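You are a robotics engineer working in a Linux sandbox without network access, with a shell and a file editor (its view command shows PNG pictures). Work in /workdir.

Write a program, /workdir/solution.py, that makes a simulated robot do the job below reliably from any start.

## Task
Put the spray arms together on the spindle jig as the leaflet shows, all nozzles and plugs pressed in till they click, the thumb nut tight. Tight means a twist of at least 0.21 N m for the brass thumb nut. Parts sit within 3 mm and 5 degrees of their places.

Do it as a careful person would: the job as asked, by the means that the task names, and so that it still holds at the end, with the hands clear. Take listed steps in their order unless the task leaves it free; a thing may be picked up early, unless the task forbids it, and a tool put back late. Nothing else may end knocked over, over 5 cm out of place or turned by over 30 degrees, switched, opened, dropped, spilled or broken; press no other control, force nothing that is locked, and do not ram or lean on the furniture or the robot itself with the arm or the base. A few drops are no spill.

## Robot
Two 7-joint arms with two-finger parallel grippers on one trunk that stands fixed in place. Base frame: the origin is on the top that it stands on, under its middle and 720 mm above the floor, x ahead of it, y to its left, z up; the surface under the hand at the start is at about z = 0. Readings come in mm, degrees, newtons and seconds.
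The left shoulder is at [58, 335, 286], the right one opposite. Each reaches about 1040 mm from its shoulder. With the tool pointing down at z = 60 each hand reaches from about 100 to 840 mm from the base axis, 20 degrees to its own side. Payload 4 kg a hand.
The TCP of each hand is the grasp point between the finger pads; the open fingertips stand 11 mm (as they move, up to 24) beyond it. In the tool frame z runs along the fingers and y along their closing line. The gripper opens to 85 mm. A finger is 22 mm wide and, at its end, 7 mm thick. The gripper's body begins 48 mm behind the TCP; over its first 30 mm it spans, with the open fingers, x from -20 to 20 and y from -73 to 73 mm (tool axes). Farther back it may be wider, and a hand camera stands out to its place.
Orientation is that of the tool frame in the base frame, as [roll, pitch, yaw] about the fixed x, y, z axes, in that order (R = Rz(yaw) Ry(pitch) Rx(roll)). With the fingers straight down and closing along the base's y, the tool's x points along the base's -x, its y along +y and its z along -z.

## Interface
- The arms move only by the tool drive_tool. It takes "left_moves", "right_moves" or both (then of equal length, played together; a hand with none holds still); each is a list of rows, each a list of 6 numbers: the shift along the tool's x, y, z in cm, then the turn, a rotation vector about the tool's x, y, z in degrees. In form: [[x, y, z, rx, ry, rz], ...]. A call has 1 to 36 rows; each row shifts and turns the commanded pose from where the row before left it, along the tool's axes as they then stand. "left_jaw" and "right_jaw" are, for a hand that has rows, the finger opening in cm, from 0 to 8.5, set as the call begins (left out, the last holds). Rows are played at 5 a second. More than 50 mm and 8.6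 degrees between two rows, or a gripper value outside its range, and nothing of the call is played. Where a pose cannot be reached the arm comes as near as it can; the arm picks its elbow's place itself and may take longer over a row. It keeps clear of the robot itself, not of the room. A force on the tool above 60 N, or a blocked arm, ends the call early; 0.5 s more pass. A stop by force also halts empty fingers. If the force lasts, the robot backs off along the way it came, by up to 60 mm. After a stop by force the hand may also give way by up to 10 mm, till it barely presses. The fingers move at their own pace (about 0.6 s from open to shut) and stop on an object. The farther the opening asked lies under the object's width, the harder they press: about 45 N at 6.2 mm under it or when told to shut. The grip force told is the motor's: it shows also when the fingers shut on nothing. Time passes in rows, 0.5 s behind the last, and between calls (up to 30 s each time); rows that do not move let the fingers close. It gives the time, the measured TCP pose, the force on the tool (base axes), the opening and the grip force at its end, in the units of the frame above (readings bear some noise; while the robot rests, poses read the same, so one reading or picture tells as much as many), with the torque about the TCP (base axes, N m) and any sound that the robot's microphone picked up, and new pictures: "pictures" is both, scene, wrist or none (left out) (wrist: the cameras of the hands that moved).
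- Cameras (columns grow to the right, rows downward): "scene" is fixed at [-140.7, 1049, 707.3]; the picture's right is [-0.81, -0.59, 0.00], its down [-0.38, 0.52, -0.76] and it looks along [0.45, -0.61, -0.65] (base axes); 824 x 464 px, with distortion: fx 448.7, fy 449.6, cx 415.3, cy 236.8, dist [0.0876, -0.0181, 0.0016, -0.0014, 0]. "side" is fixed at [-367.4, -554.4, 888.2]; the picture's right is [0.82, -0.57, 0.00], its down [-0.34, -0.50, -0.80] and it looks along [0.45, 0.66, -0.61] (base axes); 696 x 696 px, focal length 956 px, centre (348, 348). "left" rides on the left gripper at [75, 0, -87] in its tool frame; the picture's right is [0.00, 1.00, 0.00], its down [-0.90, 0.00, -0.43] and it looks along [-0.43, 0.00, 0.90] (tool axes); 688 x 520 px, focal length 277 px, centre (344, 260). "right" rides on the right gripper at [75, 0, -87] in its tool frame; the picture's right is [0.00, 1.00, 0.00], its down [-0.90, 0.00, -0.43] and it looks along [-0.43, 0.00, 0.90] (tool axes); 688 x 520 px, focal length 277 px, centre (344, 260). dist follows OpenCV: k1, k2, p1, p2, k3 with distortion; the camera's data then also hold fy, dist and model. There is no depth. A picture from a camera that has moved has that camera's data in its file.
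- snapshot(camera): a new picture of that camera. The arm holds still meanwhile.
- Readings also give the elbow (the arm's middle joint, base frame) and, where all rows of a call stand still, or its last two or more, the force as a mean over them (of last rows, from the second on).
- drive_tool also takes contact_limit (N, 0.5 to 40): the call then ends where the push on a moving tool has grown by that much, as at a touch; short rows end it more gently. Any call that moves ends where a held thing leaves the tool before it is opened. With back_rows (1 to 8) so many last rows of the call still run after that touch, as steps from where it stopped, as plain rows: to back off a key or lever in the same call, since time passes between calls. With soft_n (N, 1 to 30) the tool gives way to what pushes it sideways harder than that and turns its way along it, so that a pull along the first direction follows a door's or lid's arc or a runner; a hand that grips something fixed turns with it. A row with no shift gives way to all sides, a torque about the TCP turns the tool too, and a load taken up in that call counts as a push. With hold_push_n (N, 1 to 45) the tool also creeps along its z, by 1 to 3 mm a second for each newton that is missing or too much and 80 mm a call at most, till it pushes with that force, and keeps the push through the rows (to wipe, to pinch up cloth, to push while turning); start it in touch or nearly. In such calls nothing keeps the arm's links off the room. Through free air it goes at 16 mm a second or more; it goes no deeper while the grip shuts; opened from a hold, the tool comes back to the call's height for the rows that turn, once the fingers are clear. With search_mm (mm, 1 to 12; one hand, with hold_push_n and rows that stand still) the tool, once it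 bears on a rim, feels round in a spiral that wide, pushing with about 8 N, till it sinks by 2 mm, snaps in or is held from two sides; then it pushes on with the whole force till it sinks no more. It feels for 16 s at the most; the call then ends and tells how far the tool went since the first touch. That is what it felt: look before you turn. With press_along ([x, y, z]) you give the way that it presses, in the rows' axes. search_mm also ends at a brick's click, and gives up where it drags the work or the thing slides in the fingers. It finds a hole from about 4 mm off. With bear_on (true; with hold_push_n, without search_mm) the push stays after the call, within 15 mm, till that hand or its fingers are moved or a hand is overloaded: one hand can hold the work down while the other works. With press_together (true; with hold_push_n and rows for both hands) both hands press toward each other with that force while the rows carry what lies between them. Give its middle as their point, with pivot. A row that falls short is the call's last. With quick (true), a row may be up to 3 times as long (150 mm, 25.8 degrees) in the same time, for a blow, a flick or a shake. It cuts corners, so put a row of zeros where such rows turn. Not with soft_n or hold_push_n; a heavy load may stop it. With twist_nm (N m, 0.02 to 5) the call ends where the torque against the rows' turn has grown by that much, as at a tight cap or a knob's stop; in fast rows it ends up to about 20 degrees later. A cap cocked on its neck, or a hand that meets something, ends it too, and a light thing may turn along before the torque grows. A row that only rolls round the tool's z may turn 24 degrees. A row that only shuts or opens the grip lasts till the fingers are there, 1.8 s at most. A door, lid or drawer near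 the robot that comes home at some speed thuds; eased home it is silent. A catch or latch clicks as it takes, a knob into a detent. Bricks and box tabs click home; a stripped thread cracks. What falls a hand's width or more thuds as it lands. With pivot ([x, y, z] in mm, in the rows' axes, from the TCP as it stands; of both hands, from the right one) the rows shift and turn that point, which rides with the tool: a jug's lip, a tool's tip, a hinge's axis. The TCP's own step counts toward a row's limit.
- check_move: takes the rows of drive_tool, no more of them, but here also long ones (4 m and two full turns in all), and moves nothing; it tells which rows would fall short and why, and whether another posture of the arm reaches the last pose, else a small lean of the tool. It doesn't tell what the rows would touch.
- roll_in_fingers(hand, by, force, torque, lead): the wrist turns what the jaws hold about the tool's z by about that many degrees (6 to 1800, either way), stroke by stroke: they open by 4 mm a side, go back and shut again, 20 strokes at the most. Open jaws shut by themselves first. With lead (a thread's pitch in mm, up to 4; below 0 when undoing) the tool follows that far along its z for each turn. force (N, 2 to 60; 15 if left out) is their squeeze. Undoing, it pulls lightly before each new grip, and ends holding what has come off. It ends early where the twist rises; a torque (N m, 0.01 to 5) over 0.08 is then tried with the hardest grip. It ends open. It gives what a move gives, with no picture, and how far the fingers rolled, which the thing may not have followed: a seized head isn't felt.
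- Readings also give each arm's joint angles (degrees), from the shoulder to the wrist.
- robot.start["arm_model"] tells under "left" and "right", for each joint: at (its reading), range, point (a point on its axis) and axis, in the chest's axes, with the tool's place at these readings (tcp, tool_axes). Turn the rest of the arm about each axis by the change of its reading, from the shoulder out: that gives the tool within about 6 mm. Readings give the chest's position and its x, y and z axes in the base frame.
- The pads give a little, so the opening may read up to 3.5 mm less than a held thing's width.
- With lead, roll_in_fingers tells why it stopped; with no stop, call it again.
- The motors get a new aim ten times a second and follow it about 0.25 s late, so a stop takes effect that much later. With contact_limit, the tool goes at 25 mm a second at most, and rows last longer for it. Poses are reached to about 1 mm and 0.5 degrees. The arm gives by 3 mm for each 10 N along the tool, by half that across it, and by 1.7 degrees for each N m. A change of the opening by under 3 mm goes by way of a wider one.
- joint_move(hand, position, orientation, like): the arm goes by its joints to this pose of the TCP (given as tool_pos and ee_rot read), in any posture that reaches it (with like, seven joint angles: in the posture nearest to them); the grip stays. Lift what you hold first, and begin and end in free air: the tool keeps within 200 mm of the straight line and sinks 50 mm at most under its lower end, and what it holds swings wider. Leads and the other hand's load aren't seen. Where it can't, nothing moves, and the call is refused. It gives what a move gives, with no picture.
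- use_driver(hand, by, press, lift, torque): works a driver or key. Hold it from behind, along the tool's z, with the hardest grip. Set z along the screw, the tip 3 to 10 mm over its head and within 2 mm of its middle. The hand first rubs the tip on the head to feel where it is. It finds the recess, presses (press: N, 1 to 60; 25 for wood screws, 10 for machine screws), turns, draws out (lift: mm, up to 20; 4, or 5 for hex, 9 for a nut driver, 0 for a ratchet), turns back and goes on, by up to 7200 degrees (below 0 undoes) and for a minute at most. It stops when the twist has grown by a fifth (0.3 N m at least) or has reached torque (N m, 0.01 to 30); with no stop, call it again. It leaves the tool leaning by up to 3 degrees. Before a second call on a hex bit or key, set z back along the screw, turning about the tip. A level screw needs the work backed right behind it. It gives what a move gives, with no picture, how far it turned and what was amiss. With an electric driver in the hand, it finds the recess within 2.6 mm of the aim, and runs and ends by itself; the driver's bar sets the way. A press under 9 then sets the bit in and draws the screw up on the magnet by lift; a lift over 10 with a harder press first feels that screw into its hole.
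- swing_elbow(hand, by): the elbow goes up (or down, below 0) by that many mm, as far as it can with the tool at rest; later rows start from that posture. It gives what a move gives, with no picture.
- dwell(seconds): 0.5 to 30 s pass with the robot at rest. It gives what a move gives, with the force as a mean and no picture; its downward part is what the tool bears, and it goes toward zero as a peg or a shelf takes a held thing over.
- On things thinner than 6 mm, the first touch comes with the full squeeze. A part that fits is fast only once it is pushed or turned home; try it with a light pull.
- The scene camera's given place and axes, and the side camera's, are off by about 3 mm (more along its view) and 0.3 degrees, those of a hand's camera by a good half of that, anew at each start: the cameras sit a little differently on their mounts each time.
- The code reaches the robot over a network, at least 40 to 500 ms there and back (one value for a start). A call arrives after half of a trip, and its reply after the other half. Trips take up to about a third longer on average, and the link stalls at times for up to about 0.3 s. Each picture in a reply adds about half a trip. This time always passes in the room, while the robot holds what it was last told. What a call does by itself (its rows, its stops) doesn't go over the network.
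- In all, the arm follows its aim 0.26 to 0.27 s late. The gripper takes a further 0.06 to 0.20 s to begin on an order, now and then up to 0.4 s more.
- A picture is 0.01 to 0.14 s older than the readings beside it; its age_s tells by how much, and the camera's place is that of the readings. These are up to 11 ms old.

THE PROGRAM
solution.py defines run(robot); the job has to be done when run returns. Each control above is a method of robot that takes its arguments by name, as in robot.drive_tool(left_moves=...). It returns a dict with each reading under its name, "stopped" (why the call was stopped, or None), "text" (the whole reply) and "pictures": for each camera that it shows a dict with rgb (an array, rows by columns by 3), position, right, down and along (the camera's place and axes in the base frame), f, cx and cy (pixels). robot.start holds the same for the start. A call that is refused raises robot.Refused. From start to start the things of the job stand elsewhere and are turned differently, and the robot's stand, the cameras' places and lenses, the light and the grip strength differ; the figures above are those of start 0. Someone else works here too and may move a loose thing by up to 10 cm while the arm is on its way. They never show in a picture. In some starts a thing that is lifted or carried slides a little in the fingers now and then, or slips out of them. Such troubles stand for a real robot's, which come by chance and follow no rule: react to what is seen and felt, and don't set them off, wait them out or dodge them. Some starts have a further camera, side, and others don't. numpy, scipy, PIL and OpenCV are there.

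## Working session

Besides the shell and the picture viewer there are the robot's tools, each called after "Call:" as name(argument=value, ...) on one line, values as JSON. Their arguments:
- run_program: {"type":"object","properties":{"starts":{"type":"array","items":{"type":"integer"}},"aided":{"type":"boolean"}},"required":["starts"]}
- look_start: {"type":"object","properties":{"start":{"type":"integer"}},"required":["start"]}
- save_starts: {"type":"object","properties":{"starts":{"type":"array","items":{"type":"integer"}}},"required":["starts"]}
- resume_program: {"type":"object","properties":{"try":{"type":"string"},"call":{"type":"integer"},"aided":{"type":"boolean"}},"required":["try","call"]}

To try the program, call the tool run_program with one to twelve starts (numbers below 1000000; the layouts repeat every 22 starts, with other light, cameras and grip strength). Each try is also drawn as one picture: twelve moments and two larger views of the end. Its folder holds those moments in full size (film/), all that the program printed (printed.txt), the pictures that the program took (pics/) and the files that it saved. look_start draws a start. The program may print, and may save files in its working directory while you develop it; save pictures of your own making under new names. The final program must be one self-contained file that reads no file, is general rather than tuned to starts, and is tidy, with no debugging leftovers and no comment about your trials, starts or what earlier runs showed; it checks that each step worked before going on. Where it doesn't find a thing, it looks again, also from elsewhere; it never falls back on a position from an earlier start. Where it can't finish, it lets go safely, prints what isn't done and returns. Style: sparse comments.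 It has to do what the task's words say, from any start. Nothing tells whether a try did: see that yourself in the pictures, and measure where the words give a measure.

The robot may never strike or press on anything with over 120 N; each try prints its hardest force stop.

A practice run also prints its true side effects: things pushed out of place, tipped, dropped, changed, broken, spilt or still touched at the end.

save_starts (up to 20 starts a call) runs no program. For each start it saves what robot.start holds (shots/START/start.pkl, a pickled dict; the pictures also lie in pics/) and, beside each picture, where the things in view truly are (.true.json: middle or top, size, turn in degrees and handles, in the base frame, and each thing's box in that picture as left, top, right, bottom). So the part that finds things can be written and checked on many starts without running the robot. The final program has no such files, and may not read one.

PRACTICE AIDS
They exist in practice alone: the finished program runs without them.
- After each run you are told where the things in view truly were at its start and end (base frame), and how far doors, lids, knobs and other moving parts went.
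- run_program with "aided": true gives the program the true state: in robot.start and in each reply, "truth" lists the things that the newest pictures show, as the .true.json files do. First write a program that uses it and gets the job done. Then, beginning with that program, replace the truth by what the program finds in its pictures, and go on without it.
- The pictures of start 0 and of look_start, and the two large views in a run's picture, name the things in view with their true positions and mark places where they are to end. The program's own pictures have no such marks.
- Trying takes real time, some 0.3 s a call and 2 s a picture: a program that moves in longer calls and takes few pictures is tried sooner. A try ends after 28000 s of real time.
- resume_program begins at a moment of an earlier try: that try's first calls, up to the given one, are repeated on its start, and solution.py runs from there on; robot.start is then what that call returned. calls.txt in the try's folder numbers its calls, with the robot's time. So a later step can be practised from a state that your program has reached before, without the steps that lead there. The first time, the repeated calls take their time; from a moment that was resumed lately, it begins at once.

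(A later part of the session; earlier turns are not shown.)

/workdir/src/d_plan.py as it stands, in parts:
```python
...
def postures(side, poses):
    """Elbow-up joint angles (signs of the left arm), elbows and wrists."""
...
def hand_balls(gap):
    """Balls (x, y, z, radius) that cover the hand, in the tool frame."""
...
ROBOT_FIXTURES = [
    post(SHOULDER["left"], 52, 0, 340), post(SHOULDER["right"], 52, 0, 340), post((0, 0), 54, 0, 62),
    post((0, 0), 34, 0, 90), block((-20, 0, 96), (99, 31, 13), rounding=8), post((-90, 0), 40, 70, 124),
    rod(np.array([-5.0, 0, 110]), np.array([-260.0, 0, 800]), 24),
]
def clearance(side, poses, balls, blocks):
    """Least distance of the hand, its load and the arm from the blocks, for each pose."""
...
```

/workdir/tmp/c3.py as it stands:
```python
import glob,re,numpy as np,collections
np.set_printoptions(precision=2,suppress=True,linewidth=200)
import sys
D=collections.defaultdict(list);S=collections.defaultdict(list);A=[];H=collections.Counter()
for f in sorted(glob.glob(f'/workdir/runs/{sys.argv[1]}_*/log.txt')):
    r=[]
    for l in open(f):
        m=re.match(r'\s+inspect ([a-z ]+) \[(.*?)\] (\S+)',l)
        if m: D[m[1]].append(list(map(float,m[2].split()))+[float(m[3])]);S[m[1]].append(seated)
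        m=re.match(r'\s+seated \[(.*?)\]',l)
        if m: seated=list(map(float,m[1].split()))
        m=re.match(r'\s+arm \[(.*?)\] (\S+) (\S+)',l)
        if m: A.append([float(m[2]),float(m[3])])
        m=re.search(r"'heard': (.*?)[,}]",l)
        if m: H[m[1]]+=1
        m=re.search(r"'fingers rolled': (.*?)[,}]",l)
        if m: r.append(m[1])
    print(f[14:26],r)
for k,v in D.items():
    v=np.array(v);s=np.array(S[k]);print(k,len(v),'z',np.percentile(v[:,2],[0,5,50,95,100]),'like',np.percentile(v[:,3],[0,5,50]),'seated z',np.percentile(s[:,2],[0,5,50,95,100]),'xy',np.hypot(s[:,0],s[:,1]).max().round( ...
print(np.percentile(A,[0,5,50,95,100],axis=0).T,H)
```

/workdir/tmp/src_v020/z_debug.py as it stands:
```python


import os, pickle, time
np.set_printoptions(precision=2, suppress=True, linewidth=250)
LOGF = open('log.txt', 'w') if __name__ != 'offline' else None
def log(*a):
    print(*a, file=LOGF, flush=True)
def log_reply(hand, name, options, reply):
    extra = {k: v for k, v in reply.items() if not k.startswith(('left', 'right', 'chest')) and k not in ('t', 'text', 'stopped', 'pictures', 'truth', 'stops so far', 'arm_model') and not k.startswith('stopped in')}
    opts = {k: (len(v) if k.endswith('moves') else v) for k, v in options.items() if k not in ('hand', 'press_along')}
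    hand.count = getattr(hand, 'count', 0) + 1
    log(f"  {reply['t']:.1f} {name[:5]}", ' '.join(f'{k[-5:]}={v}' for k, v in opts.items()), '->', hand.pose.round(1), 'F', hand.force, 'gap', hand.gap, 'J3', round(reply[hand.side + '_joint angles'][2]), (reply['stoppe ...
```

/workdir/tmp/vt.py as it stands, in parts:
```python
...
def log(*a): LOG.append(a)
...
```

```bash
cd /workdir && sed -i 's/^print(np.percentile(A.*/print(H)/' tmp/c3.py; grep -n "plan small\|TROUBLE\|limit=4" runs/022_start16/log.txt | tail -34 | cut -c1-150; head -48 runs/022_start4/log.txt | tail -24 | cut -c1-150; cd tmp; python - <<'E'
from vt import *
for p in ([141.6,364.6,73.5,-92.6,45.8],[144,364.4,81.2,-99,46],[139.97,364.42,34.69,266.42,46]):
    p=np.array([p]);print(postures('left',p), clearance('left',p,hand_balls(29),ROBOT_FIXTURES))
E
```

```text
560:  641.0 drive moves=16 limit=4 -> [144.  364.5  81.2 -99.   46. ] F [ 0.8  0.8 -0.5] gap 28.7 J3 -9  
569:TROUBLE the small end plug could not be gripped
570:plan small end plug [139.11 354.05   0.  ] room 1.7 [139.5  363.65  34.69 267.64  46.  ] stance 1 
580:  668.1 drive moves=9 limit=4 -> [142.6 367.9  84.3 -92.5  45.3] F [-0.2  0.4 -0.5] gap 29.0 J3 -8  
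581:  669.7 drive moves=17 limit=4 -> [142.7 367.8  78.1 -92.5  45.5] F [ 0.7  1.  -0.6] gap 29.0 J3 -8  
590:TROUBLE the small end plug could not be gripped
591:plan small end plug [138.89 354.28   0.  ] room 1.0 [140.19 361.88  35.57 260.32  40.  ] stance 1 
601:  697.2 drive moves=9 limit=4 -> [ 142.5  366.6   81.2 -100.3   39.7] F [0.5 0.1 0.7] gap 28.9 J3 -12  
602:  698.0 drive moves=16 limit=4 -> [ 142.6  366.6   81.2 -100.3   39.7] F [-0.1  0.   0.4] gap 28.9 J3 -12  
611:TROUBLE the small end plug could not be gripped
612:plan small end plug [138.93 354.25   0.  ] room 4.7 [145.86 343.98  34.69 124.03  46.  ] stance 1 
624:TROUBLE the small end plug was not where it had been seen
625:plan small end plug [138.56 355.43   0.  ] room 0.9 [139.63 363.07  35.57 262.07  40.  ] stance 1 
635:  740.2 drive moves=9 limit=4 -> [143.4 365.8  75.9 -98.4  39.7] F [1.1 0.8 0.4] gap 28.7 J3 21  
636:  741.6 drive moves=14 limit=4 -> [143.4 365.8  76.  -98.3  39.7] F [ 0.6 -0.9 -0.7] gap 28.7 J3 21  
645:TROUBLE the small end plug could not be gripped
646:plan small end plug [139.15 354.33   0.  ] room 1.1 [144.34 346.24  34.69 122.68  46.  ] stance 1 
656:  767.9 drive moves=9 limit=4 -> [ 148.4  342.8   81.2 -237.7   46. ] F [ 0.6 -0.2  0.5] gap 28.8 J3 -12  
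657:  768.7 drive moves=16 limit=4 -> [ 148.3  342.8   81.2 -237.7   46. ] F [ 0.1 -0.4 -0.9] gap 28.8 J3 -12  
666:TROUBLE the small end plug could not be gripped
667:plan small end plug [138.45 355.69   0.  ] room 1.0 [140.64 365.05  34.69 256.86  46.  ] stance 1 
677:  792.3 drive moves=9 limit=4 -> [ 142.8  367.1   74.5 -104.    45.9] F [-0.1  0.6  0. ] gap 28.7 J3 18  
678:  794.7 drive moves=14 limit=4 -> [ 142.9  364.8   59.1 -105.    45.9] F [ 0.6  0.2 -0.1] gap 28.7 J3 17  
687:TROUBLE the small end plug could not be gripped
688:plan small end plug [138.88 354.38   0.  ] room 1.0 [140.87 363.78  34.69 258.05  46.  ] stance 1 
698:  819.6 drive moves=9 limit=4 -> [ 143.6  365.9   80.5 -102.8   45.8] F [-0.7 -0.2 -0.1] gap 29.1 J3 10  
699:  821.2 drive moves=16 limit=4 -> [ 143.6  366.    79.5 -102.7   45.8] F [-0.2 -0.1  0.8] gap 29.1 J3 10  
708:TROUBLE the small end plug could not be gripped
709:plan small end plug [138.83 354.37   0.  ] room 1.0 [144.62 346.7   34.69 127.03  46.  ] stance 1 
721:TROUBLE the small end plug was not where it had been seen
722:plan small end plug [138.59 355.53   0.  ] room 1.0 [139.68 365.08  34.69 263.49  46.  ] stance 1 
732:  863.4 drive moves=9 limit=4 -> [142.4 369.3  81.  -97.3  45.6] F [-0.1 -0.6 -0.1] gap 29.2 J3 18  
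733:  864.2 drive moves=16 limit=4 -> [142.4 369.3  81.1 -97.3  45.6] F [ 0.3  0.5 -1.1] gap 29.2 J3 18  
742:TROUBLE the small end plug could not be gripped
  look
  30.2 drive moves=3 t_jaw=8.5 -> [168.6 605.9 266.5 -15.1 -11.9] F [-0.1  0.1  0.9] gap 85.4 J3 52  
  look
  33.6 drive moves=11 t_jaw=8.5 -> [ 85.1 506.5 274.9 -90.2  24.7] F [0.  0.2 0.4] gap 85.4 J3 98  
  look
  36.8 drive moves=10 t_jaw=8.5 -> [ 215.6  199.5  249.6 -150.1   36.9] F [-0.7  0.  -0.7] gap 85.4 J3 100  
  39.1 swing by=60.41913174965259 -> [ 215.9  200.   249.6 -150.    36.9] F [0.3 0.  0.4] gap 85.4 J3 140  
   elbow off [ 4. 42. -4.]
  look
  41.9 drive moves=7 t_jaw=8.5 -> [ 223.7   25.2  272.5 -178.6   21. ] F [ 0.8 -0.4  0.3] gap 85.4 J3 91  
  43.0 swing by=114.04386034649883 -> [ 223.7   25.2  272.5 -178.6   21. ] F [-0.1 -0.1 -0.6] gap 85.4 J3 94  
   elbow off [190.  97. -79.]
  43.9 drive moves=3 t_jaw=8.5 -> [ 223.6   25.2  272.5 -178.6   21. ] F [-1.  -0.4 -0.3] gap 85.4 J3 94  
  44.9 swing by=99.46166621536588 -> [ 223.6   25.2  272.5 -178.6   21. ] F [ 0.5 -0.4  0.1] gap 85.4 J3 94  
   elbow off [190.  97. -79.]
  45.9 drive moves=3 t_jaw=8.5 -> [ 223.6   25.2  272.5 -178.6   21. ] F [ 0.  -0.3  0.2] gap 85.4 J3 94  
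  46.9 swing by=99.46166621536588 -> [ 223.6   25.2  272.5 -178.6   21. ] F [-1.3 -0.4  0.7] gap 85.4 J3 94  
   elbow off [190.  97. -79.]
  47.8 drive moves=3 t_jaw=8.5 -> [ 223.6   25.2  272.5 -178.6   21. ] F [-0.1 -0.1 -1. ] gap 85.4 J3 94  
  48.8 swing by=99.46166621536588 -> [ 223.6   25.2  272.5 -178.6   21. ] F [-0.2 -1.1  0.2] gap 85.4 J3 94  
   elbow off [190.  97. -79.]
  50.5 drive moves=1 -> [ 224.    24.9  272.1 -178.6   21. ] F [-0.1  0.7  0.5] gap 85.4 J3 94  
  51.5 swing by=99.27033748849828 -> [ 224.3   24.9  272.2 -178.6   21. ] F [ 0.5 -0.4  0. ] gap 85.4 J3 94  
   elbow off [189.  98. -79.]
(array([[-70.32,  41.01,   0.  , 139.71, -17.29,  45.11,   0.3 ]]), array([[153.  , 589.98, 603.55]]), array([[151.67, 586.26, 289.27]])) [6.59]
(array([[-64.95,  39.6 ,   0.  , 138.13, -15.47,  48.19,  -0.84]]), array([[173.54, 572.99, 610.25]]), array([[178.83, 584.29, 296.2 ]])) [7.07]
(array([[-69.91,  49.25,   0.  , 139.08, -19.36,  38.07,   3.83]]), array([[169.52, 629.39, 560.67]]), array([[153.87, 586.62, 249.69]])) [4.64]
```

```bash
cd /workdir && grep -l check_move exp*.py lib*.py; grep -h -B12 -A10 check_move $(grep -l check_move exp*.py | tail -1) | head -60; grep -rh -i "short" runs/01[0-6]_*/log.txt runs/01[0-6]_*/printed.txt 2>/dev/null | head -5 | cut -c1-700; cd tmp; cat > j3.py <<'E'
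from vt import *
import re
R=[]
for f in glob.glob('/workdir/runs/02[02]_*/log.txt'):
    prev=0
    for l in open(f):
        m=re.match(r'\s+[\d.]+ (drive|swing).*-> \[(.*?)\].* J3 (-?\d+)',l)
        if m:
            p=np.array([list(map(float,m[2].split()))]);j=int(m[3])
            if p[0,1]>-300: R.append((postures('left',p)[0][0,1],j,j-prev,m[1]=='swing'));prev=j
R=np.array(R)
for lo,hi in zip((-20,2,5,8,12,16,20,30,50),(2,5,8,12,16,20,30,50,120)):
    r=R[(R[:,0]>=lo)&(R[:,0]<hi)&(R[:,3]==0)]
    if len(r): print(lo,hi,len(r),np.percentile(np.abs(r[:,1]),[50,90,99,100]),np.percentile(np.abs(r[:,2]),[50,90,100]))
E
python j3.py
```

```text
exp6.py
def run(robot):
    L, R = Hand(robot, 'left'), Hand(robot, 'right')
    J = np.array([345, 270, 0.]); room = room_blocks(J)
    R.travel((380, -420, 300, -120, 0), room + L.blocks())
    room += R.blocks()
    b = 49
    def pose(r, yaw, tilt, z=0): return up(grip_pose(SHOULDER['left'][:2] + r * about_z(b)[:2, 0], 10.5, b + yaw, tilt, 16, -7), z)
    L.travel(pose(170, 200, 40, 70), room, jaw=26, gap=26, pictures='wrist')
    def check(g):
        rv = turn_of(L.R.T @ tool_axes(*g[3:]))
        o = robot.check_move(left_moves=[np.r_[L.R.T @ (g[:3] - L.p) / 10, rv].tolist()])
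        return o['text']
    for yaw, tilt in ((200, 40), (200, 50), (160, 40), (230, 40), (230, 50), (200, 30)):
        for r in (110, 100, 90, 80, 75, 70, 65, 60):
            g = pose(r, yaw, tilt)
            log(yaw, tilt, r, clearance('left', g[None], hand_balls(26), ROBOT_FIXTURES).round(1), postures('left', g[None])[0][0].round(), check(g)[:230])
200 40 65 [-6.] [-64.  44.   0. 140.  -5.  35.   1.] left hand would fall short: row 1 (row 1: the arm would meet the robot's body; short by 16.0 mm and 0.0 degrees; no clear posture reaches the last pose from here)
200 40 60 [-10.7] [-65.  45.   0. 141.  -5.  34.   1.] left hand would fall short: row 1 (row 1: the arm would meet the robot's body; short by 22.0 mm and 0.0 degrees; no clear posture reaches the last pose from here)
200 50 65 [-4.6] [-65.  52.   0. 132.  -4.  46.   0.] left hand would fall short: row 1 (row 1: the arm would meet the robot's body; short by 14.0 mm and 1.0 degrees; no clear posture reaches the last pose from here; it does with the tool turned by [14.0, -5.0, 0.0] degrees about the
200 50 60 [-9.3] [-65.  52.   0. 133.  -4.  46.   0.] left hand would fall short: row 1 (row 1: the arm would meet the robot's body; short by 20.0 mm and 2.0 degrees; no clear posture reaches the last pose from here)
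160 40 70 [-1.3] [-34.  44.   0. 139.   5.  36.  -1.] left hand would fall short: row 1 (row 1: the arm would meet the robot's body; short by 5.0 mm and 2.0 degrees; no clear posture reaches the last pose from here; it does with the tool turned by [-2.0, -13.0, 7.0] degrees about the
-20 2 13 [ 15.   104.2  105.88 106.  ] [ 4.  26.6 31. ]
2 5 101 [ 34.  78.  98. 112.] [  9.  58. 136.]
5 8 95 [16.   39.8  57.04 89.  ] [  2.  28. 104.]
8 12 375 [ 18.   42.   74.3 102. ] [  3.  29. 127.]
12 16 311 [15.  34.  45.9 70. ] [ 1. 15. 70.]
16 20 482 [14.   33.   62.65 94.  ] [ 1. 17. 49.]
20 30 1603 [15.   29.   39.98 67.  ] [ 1. 16. 86.]
30 50 2370 [12.   22.   37.31 62.  ] [ 1.  9. 76.]
50 120 678 [14.   24.   46.15 75.  ] [ 0.   6.3 89. ]
```

```bash
cd /workdir; cat build.sh; wc -l src/*.py; ls; ls tmp
```

```text
#!/bin/bash
# ./build.sh [final] [extra.py] : concatenates src into solution.py ("final" strips lines marked #DBG)
cd /workdir
if [ "$1" = final ]; then cat src/[a-g]_*.py | grep -v '#DBG' > solution.py
else cat src/[a-g]_*.py src/z_debug.py $1 > solution.py; fi
python -m py_compile solution.py && wc -l solution.py
   68 src/a_base.py
  111 src/b_parts.py
  219 src/c_vision.py
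  241 src/d_plan.py
  106 src/e_hand.py
  193 src/f_bench.py
  397 src/g_job.py
   20 src/z_debug.py
 1355 total
__pycache__
build.sh
exp1.py
exp2.py
exp3.py
exp4.py
exp5.py
exp6.py
exp7.py
exp8.py
exp9.py
lib0.py
lib1.py
lib2.py
pics
runs
shots
solution.py
src
start0
survey0.py
tmp
a.png
a.txt
b.png
b.txt
b1.py
b2.py
b3.py
c1.py
c2.py
c3.py
efit.py
fake.py
fj.py
fj2.py
fj_model.py
fp.py
g.py
j3.py
keep
kin.py
layouts.pkl
layouts22.pkl
leaf.png
leaf.py
m0.png
m12.png
m17.py
m18.png
m6.png
mont.py
mos.py
n1.py
n2.py
o.png
p1.py
p2.py
p3.py
p4.py
r1.py
r2.py
r3.py
r4.py
r5.py
src_v020
t1.py
u.py
vt.py
x_nut.py
```

```bash
cd /workdir; cat src/a_base.py src/b_parts.py src/d_plan.py
```

```text
"""Assemble the spray arm set on its spindle jig, in the leaflet's order (mm, degrees, N)."""
import itertools
from dataclasses import dataclass
from operator import itemgetter

import cv2
import numpy as np
from scipy import ndimage
from scipy.spatial.transform import Rotation

UP = np.array([0.0, 0.0, 1.0])
first = itemgetter(0)


def turn(vector):
    return Rotation.from_rotvec(vector, degrees=True).as_matrix()


def turn_of(matrix):
    return Rotation.from_matrix(matrix).as_rotvec(degrees=True)


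def about_z(angle):
    c, s = np.cos(np.radians(angle)), np.sin(np.radians(angle))
    return np.array([[c, -s, 0], [s, c, 0], [0, 0, 1]])


def about_y(angle):
    c, s = np.cos(np.radians(angle)), np.sin(np.radians(angle))
    return np.array([[c, 0, s], [0, 1, 0], [-s, 0, c]])


def tool_axes(yaw, tilt=0.0):
    """Fingers down; the camera looks toward yaw, and a tilt above 0 leans the fingers that way."""
    return about_z(yaw) @ about_y(-tilt) @ np.diag([-1.0, 1.0, -1.0])


def heading(vector):
    return np.degrees(np.arctan2(vector[1], vector[0]))


def wrap(angle, period=360):
    return (angle + period / 2) % period - period / 2


def norm(vector):
    return np.linalg.norm(vector, axis=-1)


def at_height(point, z):
    return np.array([point[0], point[1], z], float)


def circle(radius, z, centre=(0, 0), count=32):
    a = np.arange(count) * 2 * np.pi / count
    return np.c_[centre[0] + radius * np.cos(a), centre[1] + radius * np.sin(a), np.full(count, z)]


def box(xs, ys, zs):
    return np.array(list(itertools.product(xs, ys, zs)), float)


def frame(point, axes=np.eye(3)):
    return np.block([[axes, np.reshape(point, (3, 1))], [np.zeros(3), 1]])


def placed(where, points):
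    return points @ where[:3, :3].T + where[:3, 3]


# ---------------------------------------------------------------- the things on the table

@dataclass(eq=False)
class Kind:
    """A shape on its base: convex solids from the bottom up, and closed lines on its top and underside."""
    name: str
    colour: str
    width: float
    height: float
    solids: list
    lines: list
    stem: float = 0
    underside: tuple = ()
    length: float = 0
    edge: tuple = ()


@dataclass(eq=False)
class Thing:
    kind: Kind
    where: np.ndarray

    @property
    def middle(self):
        return placed(self.where, UP * self.kind.height / 2)

    @property
    def stance(self):
        """1 upright, 0 lying, -1 on its head."""
        return round(self.where[2, 2])


@dataclass(eq=False)
class Load(Thing):
    """A part in the tool frame, and its width between the pads."""
    width: float


def peg(name, colour, stem_width, stem, width, height, nozzle):
    r, s = width / 2, stem_width / 2
    shank = np.r_[circle(s - 0.7, 0), circle(s, 0.7), circle(s, stem)]
    if nozzle:
        head = np.r_[circle(r, stem), circle(r, height - 4), circle(r - 2.7, height)]
        lines = [circle(0.28 * r, height)]
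    else:
        head = np.r_[circle(r, stem), circle(r, height - 0.8), circle(r - 0.7, height)]
        lines = []
    return Kind(name, colour, width, height, [shank, head], lines, stem)


def ring(name, colour, width, height):
    body = np.r_[circle(width / 2, 0), circle(width / 2, height)]
    return Kind(name, colour, width, height, [body], [circle(6.5, height)], underside=(circle(6.5, 0),))


def thumb_nut():
    hub, body = np.r_[circle(10, 0), circle(10, 6)], np.r_[circle(15.6, 6), circle(15.6, 17.2), circle(14.8, 18)]
    return Kind("thumb nut", "brass", 32, 18, [hub, body], [circle(5.4, 18)], 6, (circle(10, 0), circle(5.4, 0)))


def slab(name, colour, edge, height, holes):
    """A flat thing, mirrored about both axes; edge gives the corners of one quarter."""
    half = np.r_[np.array(edge) * [-1, 1], edge[::-1]]
    outline = np.c_[np.r_[half, -half], np.full(2 * len(half), height)]
    lines = [outline] + [circle(bore / 2, height, (x, y)) for x, y, bore in holes]
    return Kind(name, colour, 2 * edge[-1][1], height, [], lines, length=2 * edge[0][0], edge=edge)


def both_ways(spans):
    return [sign * span for span in spans for sign in (-1, 1)]


def jig_solids():
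    solids = [circle(1, PLATE_TOP, count=96) * np.r_[PLATE, 1], circle(16.5, COLLAR_TOP),
              np.r_[circle(6, COLLAR_TOP), circle(6, 96)]]
    for angle, (span, half, top) in CRADLES.items():
        sides = (span - 6, span + 6)
        pieces = [box(sides, (-half, half), (PLATE_TOP, top - 9))]
        pieces += [np.r_[box(sides, (s * half, s * (half - 5)), (top - 9, top - 6)),
                         box(sides, (s * half, s * (half - 1.5)), (top,))] for s in (-1, 1)]
        solids += [piece @ about_z(angle).T for piece in pieces]
    return solids


PLATE = np.array([135.1, 157.5])
PLATE_TOP, COLLAR_TOP, SPINDLE_TOP, THREAD_PITCH, TRAY_TOP = 10, 20, 120, 1.5, 13
CRADLES = {90: (124, 20.4, 41), 270: (124, 20.4, 41), 0: (103, 16.7, 87), 180: (103, 16.7, 87)}
WASH_JETS, WASH_ENDS = both_ways((50, 79, 108)), both_ways((140,))
RINSE_JETS, RINSE_ENDS = both_ways((52, 85)), both_ways((120,))

JIG = Kind("spindle jig", "any", 315, PLATE_TOP, jig_solids(), [], length=270)
BUSH = ring("bearing bush", "white", 32, 12)
SLEEVE = ring("spacer sleeve", "black", 24, 28)
THRUST_RING = ring("thrust ring", "orange", 28, 9)
NUT = thumb_nut()
WASH_NOZZLE = peg("wash nozzle", "blue", 9, 9, 16, 24, True)
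LARGE_PLUG = peg("large end plug", "black", 12, 9, 21, 24, False)
RINSE_NOZZLE = peg("rinse nozzle", "yellow", 7, 8, 14, 23, True)
SMALL_PLUG = peg("small end plug", "red", 10, 8, 18, 23, False)
WASH_ARM = slab("wash arm", "any", [(156, 11.5), (154, 13.5), (40, 17), (20, 22)], 18,
                [(0, 0, 12.8)] + [(x, 0, 9.4) for x in WASH_JETS] + [(x, 0, 12.4) for x in WASH_ENDS])
RINSE_ARM = slab("rinse arm", "green", [(134, 9), (132, 11), (32, 11), (16, 18)], 15,
                 [(0, 0, 12.8)] + [(x, 0, 7.4) for x in RINSE_JETS] + [(x, 0, 10.4) for x in RINSE_ENDS])
TRAYS = [slab("tray", "white", [(xs[-1] + 23, 48)], TRAY_TOP, [(x, y, 10) for x in xs for y in (-26, 26)])
         for xs in ((-69, -23, 23, 69), (-46, 0, 46))]
SET = {TRAYS[0]: 1, TRAYS[1]: 1, WASH_ARM: 1, RINSE_ARM: 1, BUSH: 1, SLEEVE: 1, THRUST_RING: 1, NUT: 1,
       WASH_NOZZLE: 6, LARGE_PLUG: 2, RINSE_NOZZLE: 4, SMALL_PLUG: 2}
HOLES = {WASH_NOZZLE: (WASH_ARM, WASH_JETS), LARGE_PLUG: (WASH_ARM, WASH_ENDS),
         RINSE_NOZZLE: (RINSE_ARM, RINSE_JETS), SMALL_PLUG: (RINSE_ARM, RINSE_ENDS)}


# ---------------------------------------------------------------- reach and clearance

UPPER_ARM, FOREARM, HAND_LENGTH = 420.8, 314.3, 309.5
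SHOULDER = {"left": np.array([60.0, 330.0, 286.0]), "right": np.array([60.0, -330.0, 286.0])}
JOINT_LOW = np.array([-165, -2, -1, 16, -150, 12, -155])
JOINT_HIGH = np.array([165, 110, 1, 142, 150, 112, 155])


def raised(poses, height):
    return poses + [0, 0, height, 0, 0]


def all_tool_axes(poses):
    """Tool axes for poses given as rows of x, y, z, yaw, tilt."""
    angles = np.c_[poses[:, 3], -poses[:, 4]]
    return Rotation.from_euler("ZY", angles, degrees=True).as_matrix() * [-1, 1, -1]


def postures(side, poses):
    """Elbow-up joint angles (signs of the left arm), elbows and wrists."""
    axes = all_tool_axes(poses)
    wrist = poses[:, :3] - HAND_LENGTH * axes[:, :, 2]
    w = wrist - SHOULDER[side]
    cosine = (norm(w) ** 2 - UPPER_ARM ** 2 - FOREARM ** 2) / (2 * UPPER_ARM * FOREARM)
    bend = np.arccos(np.clip(cosine, -1, 1))
    swing = np.arctan2(w[:, 1], w[:, 0])
    lean = np.arctan2(norm(w[:, :2]), w[:, 2]) - np.arctan2(FOREARM * np.sin(bend), UPPER_ARM + FOREARM * np.cos(bend))
    forearm = Rotation.from_euler("ZY", np.c_[swing, lean + bend]).as_matrix()
    m = forearm.transpose(0, 2, 1) @ axes * [-1, -1, 1]
    joints = np.degrees(np.c_[-swing, lean, 0 * lean, bend, np.arctan2(m[:, 1, 2], m[:, 0, 2]),
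                              np.arccos(np.clip(m[:, 2, 2], -1, 1)), np.arctan2(m[:, 2, 1], -m[:, 2, 0])])
    upper = np.c_[np.sin(lean) * np.cos(swing), np.sin(lean) * np.sin(swing), np.cos(lean)]
    return joints, SHOULDER[side] + UPPER_ARM * upper, wrist


def joint_room(joints):
    return np.minimum(joints - JOINT_LOW, JOINT_HIGH - joints)[:, [0, 1, 3, 4, 5, 6]].min(1)


def finger_reach(gap):
    """How far the fingertips stand beyond the TCP."""
    return np.sqrt(57.1 ** 2 - (gap / 2 - 4.9) ** 2) - 32.8


def hand_balls(gap):
    """Balls (x, y, z, radius) that cover the hand, in the tool frame."""
    g, tip = gap / 2, finger_reach(gap)
    balls = [(0, 0, z, r) for z, r in ((-125, 50), (-165, 48), (-210, 50), (-260, 54))]
    balls += [(82, 0, -97, 27), (55, 0, -112, 17), (-44, 0, -92, 24), (-44, 0, -110, 24)]
    balls += [(58, y, -151, 32) for y in (-28, 0, 28)]
    balls += [(x, y, z, 12) for x in (-8, 8) for y in (-12, 0, 12) for z in (-60, -76, -92)]
    balls += [(x, 0, -50, 2) for x in (-17, 17)]
    for s in (-1, 1):
        balls += [(x, s * y, tip - z, 0) for x in (-11, 0, 11) for y in (g, g + 8.5) for z in (0, 8, 17, 27)]
        knuckle, elbow = np.array([g + 13, tip - 42]), np.array([52 + 0.25 * g, -66 - 0.4 * g])
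        for t, x in itertools.product((0, 0.3, 0.65, 1), (-7, 7)):
            y, z = knuckle + t * (elbow - knuckle)
            balls.append((x, s * y, z, 11 + 3 * t))
        balls += [(0, s * 35, -85, 22), (0, s * (g + 24), tip - 50, 12)]
    return np.array(balls, float)


def block(centre, half, axes=np.eye(3), rounding=0.0):
    return np.r_[centre, half, axes.ravel(), rounding]


def post(place, radius, low, high):
    return block(at_height(place, (low + high) / 2), (radius, radius, (high - low) / 2), rounding=radius)


def rod(a, b, radius):
    along = (b - a) / norm(b - a)
    axes = Rotation.align_vectors([along], [UP])[0].as_matrix()
    return block((a + b) / 2, (radius, radius, norm(b - a) / 2 + 0.6 * radius), axes, radius)


def block_top(b):
    return b[2] + np.abs(b[12:15]) @ b[3:6]


def distances(points, blocks):
    """Signed distance from each point to the nearest of the blocks."""
    nearest = np.full(points.shape[:-1], 500.0)
    low, high = points.reshape(-1, 3).min(0), points.reshape(-1, 3).max(0)
    for b in blocks:
        if norm(b[:3] - np.clip(b[:3], low, high)) - norm(b[3:6]) > 100:
            continue
        q = np.abs((points - b[:3]) @ b[6:15].reshape(3, 3)) - b[3:6]
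        qx, qy, qz = q[..., 0] + b[15], q[..., 1] + b[15], q[..., 2]
        flat = np.hypot(np.maximum(qx, 0), np.maximum(qy, 0)) + np.minimum(np.maximum(qx, qy), 0) - b[15]
        d = np.hypot(np.maximum(flat, 0), np.maximum(qz, 0)) + np.minimum(np.maximum(flat, qz), 0)
        nearest = np.minimum(nearest, d)
    return nearest


ROBOT_FIXTURES = [
    post(SHOULDER["left"], 52, 0, 340), post(SHOULDER["right"], 52, 0, 340), post((0, 0), 54, 0, 62),
    post((0, 0), 34, 0, 90), block((-20, 0, 96), (99, 31, 13), rounding=8), post((-90, 0), 40, 70, 124),
    rod(np.array([-5.0, 0, 110]), np.array([-260.0, 0, 800]), 24),
]


def clearance(side, poses, balls, blocks):
    """Least distance of the hand, its load and the arm from the blocks, for each pose."""
    points = poses[:, None, :3] + balls[:, :3] @ all_tool_axes(poses).transpose(0, 2, 1)
    hand = (distances(points, blocks) - balls[:, 3]).min(1)
    _, elbow, wrist = postures(side, poses)
    links = np.stack([wrist + t * (elbow - wrist) for t in (0, 0.25, 0.5, 0.75, 1)]
                     + [(2 * elbow + SHOULDER[side]) / 3], 1)
    tall = [b for b in blocks if block_top(b) > 150]
    return np.minimum(hand, distances(links, tall).min(1) - 65)


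def to_polar(side, pose):
    """Bearing and radius about the shoulder, height, yaw clear of the last joint's stop, tilt."""
    offset = pose[:3] - SHOULDER[side]
    bearing = heading(offset)
    twist = postures(side, pose[None])[0][0, 6]
    return np.array([bearing, norm(offset[:2]), pose[2], wrap(pose[3] - bearing + 180 + twist) - twist, pose[4]])


def from_polar(side, rows):
    bearing = np.radians(rows[:, 0])
    x, y = SHOULDER[side][:2, None] + rows[:, 1] * [np.cos(bearing), np.sin(bearing)]
    return np.c_[x, y, rows[:, 2], rows[:, 0] + rows[:, 3] + 180, rows[:, 4]]


def polar_path(side, corners):
    """Poses along the corners, spaced to fit the rows of one drive."""
    legs = [np.linspace(a, b, 25)[1:] for a, b in zip(corners, corners[1:])]
    fine = from_polar(side, np.vstack([corners[0]] + legs))
    steps = np.diff(fine, axis=0)
    run = np.r_[0, np.cumsum(np.maximum(norm(steps[:, :3]) / 44, norm(steps[:, 3:]) / 7.8) + 1e-9)]
    marks = np.linspace(0, run[-1], max(2, int(np.ceil(run[-1])) + 1))
    return np.array([np.interp(marks, run, column) for column in fine.T]).T


def detours(side, start, goal):
    """Ways between two poses, as corners round the shoulder: plain ones first, then ones drawn by lot."""
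    a, b = to_polar(side, start), to_polar(side, goal)

    def via(row, other, height, radius, share):
        corner = row + share * (other - row)
        corner[1:3] = radius or row[1], max(row[2], height)
        return corner

    options = [[a, b]]
    for choice in itertools.product((110, 150, 190, 240, 320), (None, 420, 320), (0, 0.2)):
        early, late = via(a, b, *choice), via(b, a, *choice)
        options += [[a, early, late, b], [a, early, b], [a, late, b]]
    yield from sorted((polar_path(side, corners) for corners in options), key=len)
    chance = np.random.default_rng(0)
    for _ in range(500):
        exits = [[row, row + chance.uniform((-8, -10, 0, -10, -5), (8, 60, 120, 10, 5))] for row in (a, b)]
        vias = [via(row, other, chance.uniform(120, 360), chance.uniform(170, 500), chance.uniform(0, 0.4))
                + chance.normal(size=5) * [10, 0, 0, 25, 10] for row, other in ((a, b), (b, a))]
        yield polar_path(side, exits[0] + vias + exits[1][::-1])


def way_out(side, pose, balls, blocks):
    """Small steps from a tight pose toward open space."""
    chance, poses = np.random.default_rng(0), [pose]
    while len(poses) < 16 and clearance(side, poses[-1][None], balls, blocks)[0] < 25:
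        options = poses[-1] + chance.uniform(-1, 1, (80, 5)) * [8, 8, 8, 3, 2]
        room = np.minimum(clearance(side, options, balls, blocks), 5 * joint_room(postures(side, options)[0]) + 10)
        poses.append(options[(room + 0.2 * options[:, 2]).argmax()])
    return np.array(poses)


def find_path(side, start, goal, balls, blocks):
    path = open_path(side, start, goal, balls, blocks)
    if path is None:
        out, back = way_out(side, start, balls, blocks), way_out(side, goal, balls, blocks)[::-1]
        path = open_path(side, out[-1], back[0], balls, blocks)
        if path is not None:
            return np.r_[out[:-1], path, back[1:]]
    return path


def open_path(side, start, goal, balls, blocks):
    """A clear way between two poses, or None. Near its ends it may be as tight as they are."""
    ends = np.array([start, goal])
    end_clear = clearance(side, ends, balls, blocks) - 1
    end_room = min(joint_room(postures(side, ends)[0]).min() - 1.5, 0)
    best, most = None, -np.inf
    for number, path in enumerate(detours(side, start, goal)):
        joints = postures(side, path)[0]
        if joint_room(joints).min() >= end_room and np.abs(np.diff(joints, axis=0)).max() < 40:
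            fine = np.vstack([path, (path[1:] + path[:-1]) / 2])
            wanted = np.minimum(14, (end_clear + 0.1 * norm(fine[:, None, :3] - ends[:, :3])).min(1))
            spare = (clearance(side, fine, balls, blocks) - wanted / 2) / np.maximum(wanted / 2, 1)
            if spare.min() > most:
                best, most = path, spare.min()
        if most > 1 - number / 200 and most > 0:
            return best
    return None


def thing_blocks(thing):
    kind, axes = thing.kind, thing.where[:3, :3]
    if kind.length:
        return [block(thing.middle, (a[0], b[1], kind.height / 2), axes) for a, b in zip(kind.edge, kind.edge[1:] or kind.edge)]
    return [block(thing.middle, (kind.width / 2, kind.width / 2, kind.height / 2), axes, kind.width / 2)]


def thing_balls(thing):
    kind = thing.kind
    xs = np.linspace(-1, 1, 21) * (kind.length / 2 - 10) if kind.length else [0]
    centres = placed(thing.where, box(xs, (0,), (kind.height / 2,)))
    return np.c_[centres, np.full(len(centres), 16)]


def bench_blocks(jig):
    """The jig and what is built round it: table, leaflet stand, wall, rack and utensil board."""
    def fixed(xs, ys, zs, rounding=0.0):
        low, high = np.array([xs, ys, zs], float).T
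        return block(placed(jig, (low + high) / 2), (high - low) / 2, jig[:3, :3], rounding)

    blocks = [fixed((-2000, 2000), (-2000, 2000), (-200, 0)), fixed((-135, 135), (-157, 157), (0, PLATE_TOP), 125),
              fixed((-6, 6), (-6, 6), (0, SPINDLE_TOP), 6), fixed((-17, 17), (-17, 17), (0, COLLAR_TOP), 17),
              fixed((360, 500), (-2000, 2000), (0, 50)), fixed((378, 900), (-2000, 2000), (0, 2000)),
              fixed((-160, 500), (570, 1200), (0, 2000)), fixed((-158, 192), (-900, -422), (0, 22)),
              fixed((-140, 175), (-900, -450), (0, 60)), fixed((250, 360), (-212, 212), (0, 150)),
              block(placed(jig, np.array([272.0, 0, 112])), (40, 213, 157), jig[:3, :3] @ about_y(29.4))]
    for angle, (span, half, top) in CRADLES.items():
        axes = jig[:3, :3] @ about_z(angle)
        blocks.append(block(jig[:3, 3] + axes @ [span, 0, (top + 1) / 2], (6, half, (top + 1) / 2), axes))
    return blocks


def screens(jig):
    """The tall bodies that hide parts of the table, in convex pieces."""
    heights = np.linspace(0, 1, 16)
    leaflet = [placed(jig, box((160 + 150 * t, 358), (-213, 0, 213), (268 * t,))) for t in heights]
    column = [circle(48, 345 * t, SHOULDER["left"]) for t in heights]
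    pole = [circle(24, 100 + 500 * t, (-190 * t, 0)) for t in heights]
    pieces = [np.r_[a, b] for layers in (leaflet, column, pole) for a, b in zip(layers, layers[1:])]
    pieces += [placed(jig, solid) for solid in JIG.solids[2:]]
    return pieces + [np.r_[circle(51, 0), circle(51, 50)], box((-125, 76), (-29, 29), (86, 108))]
```

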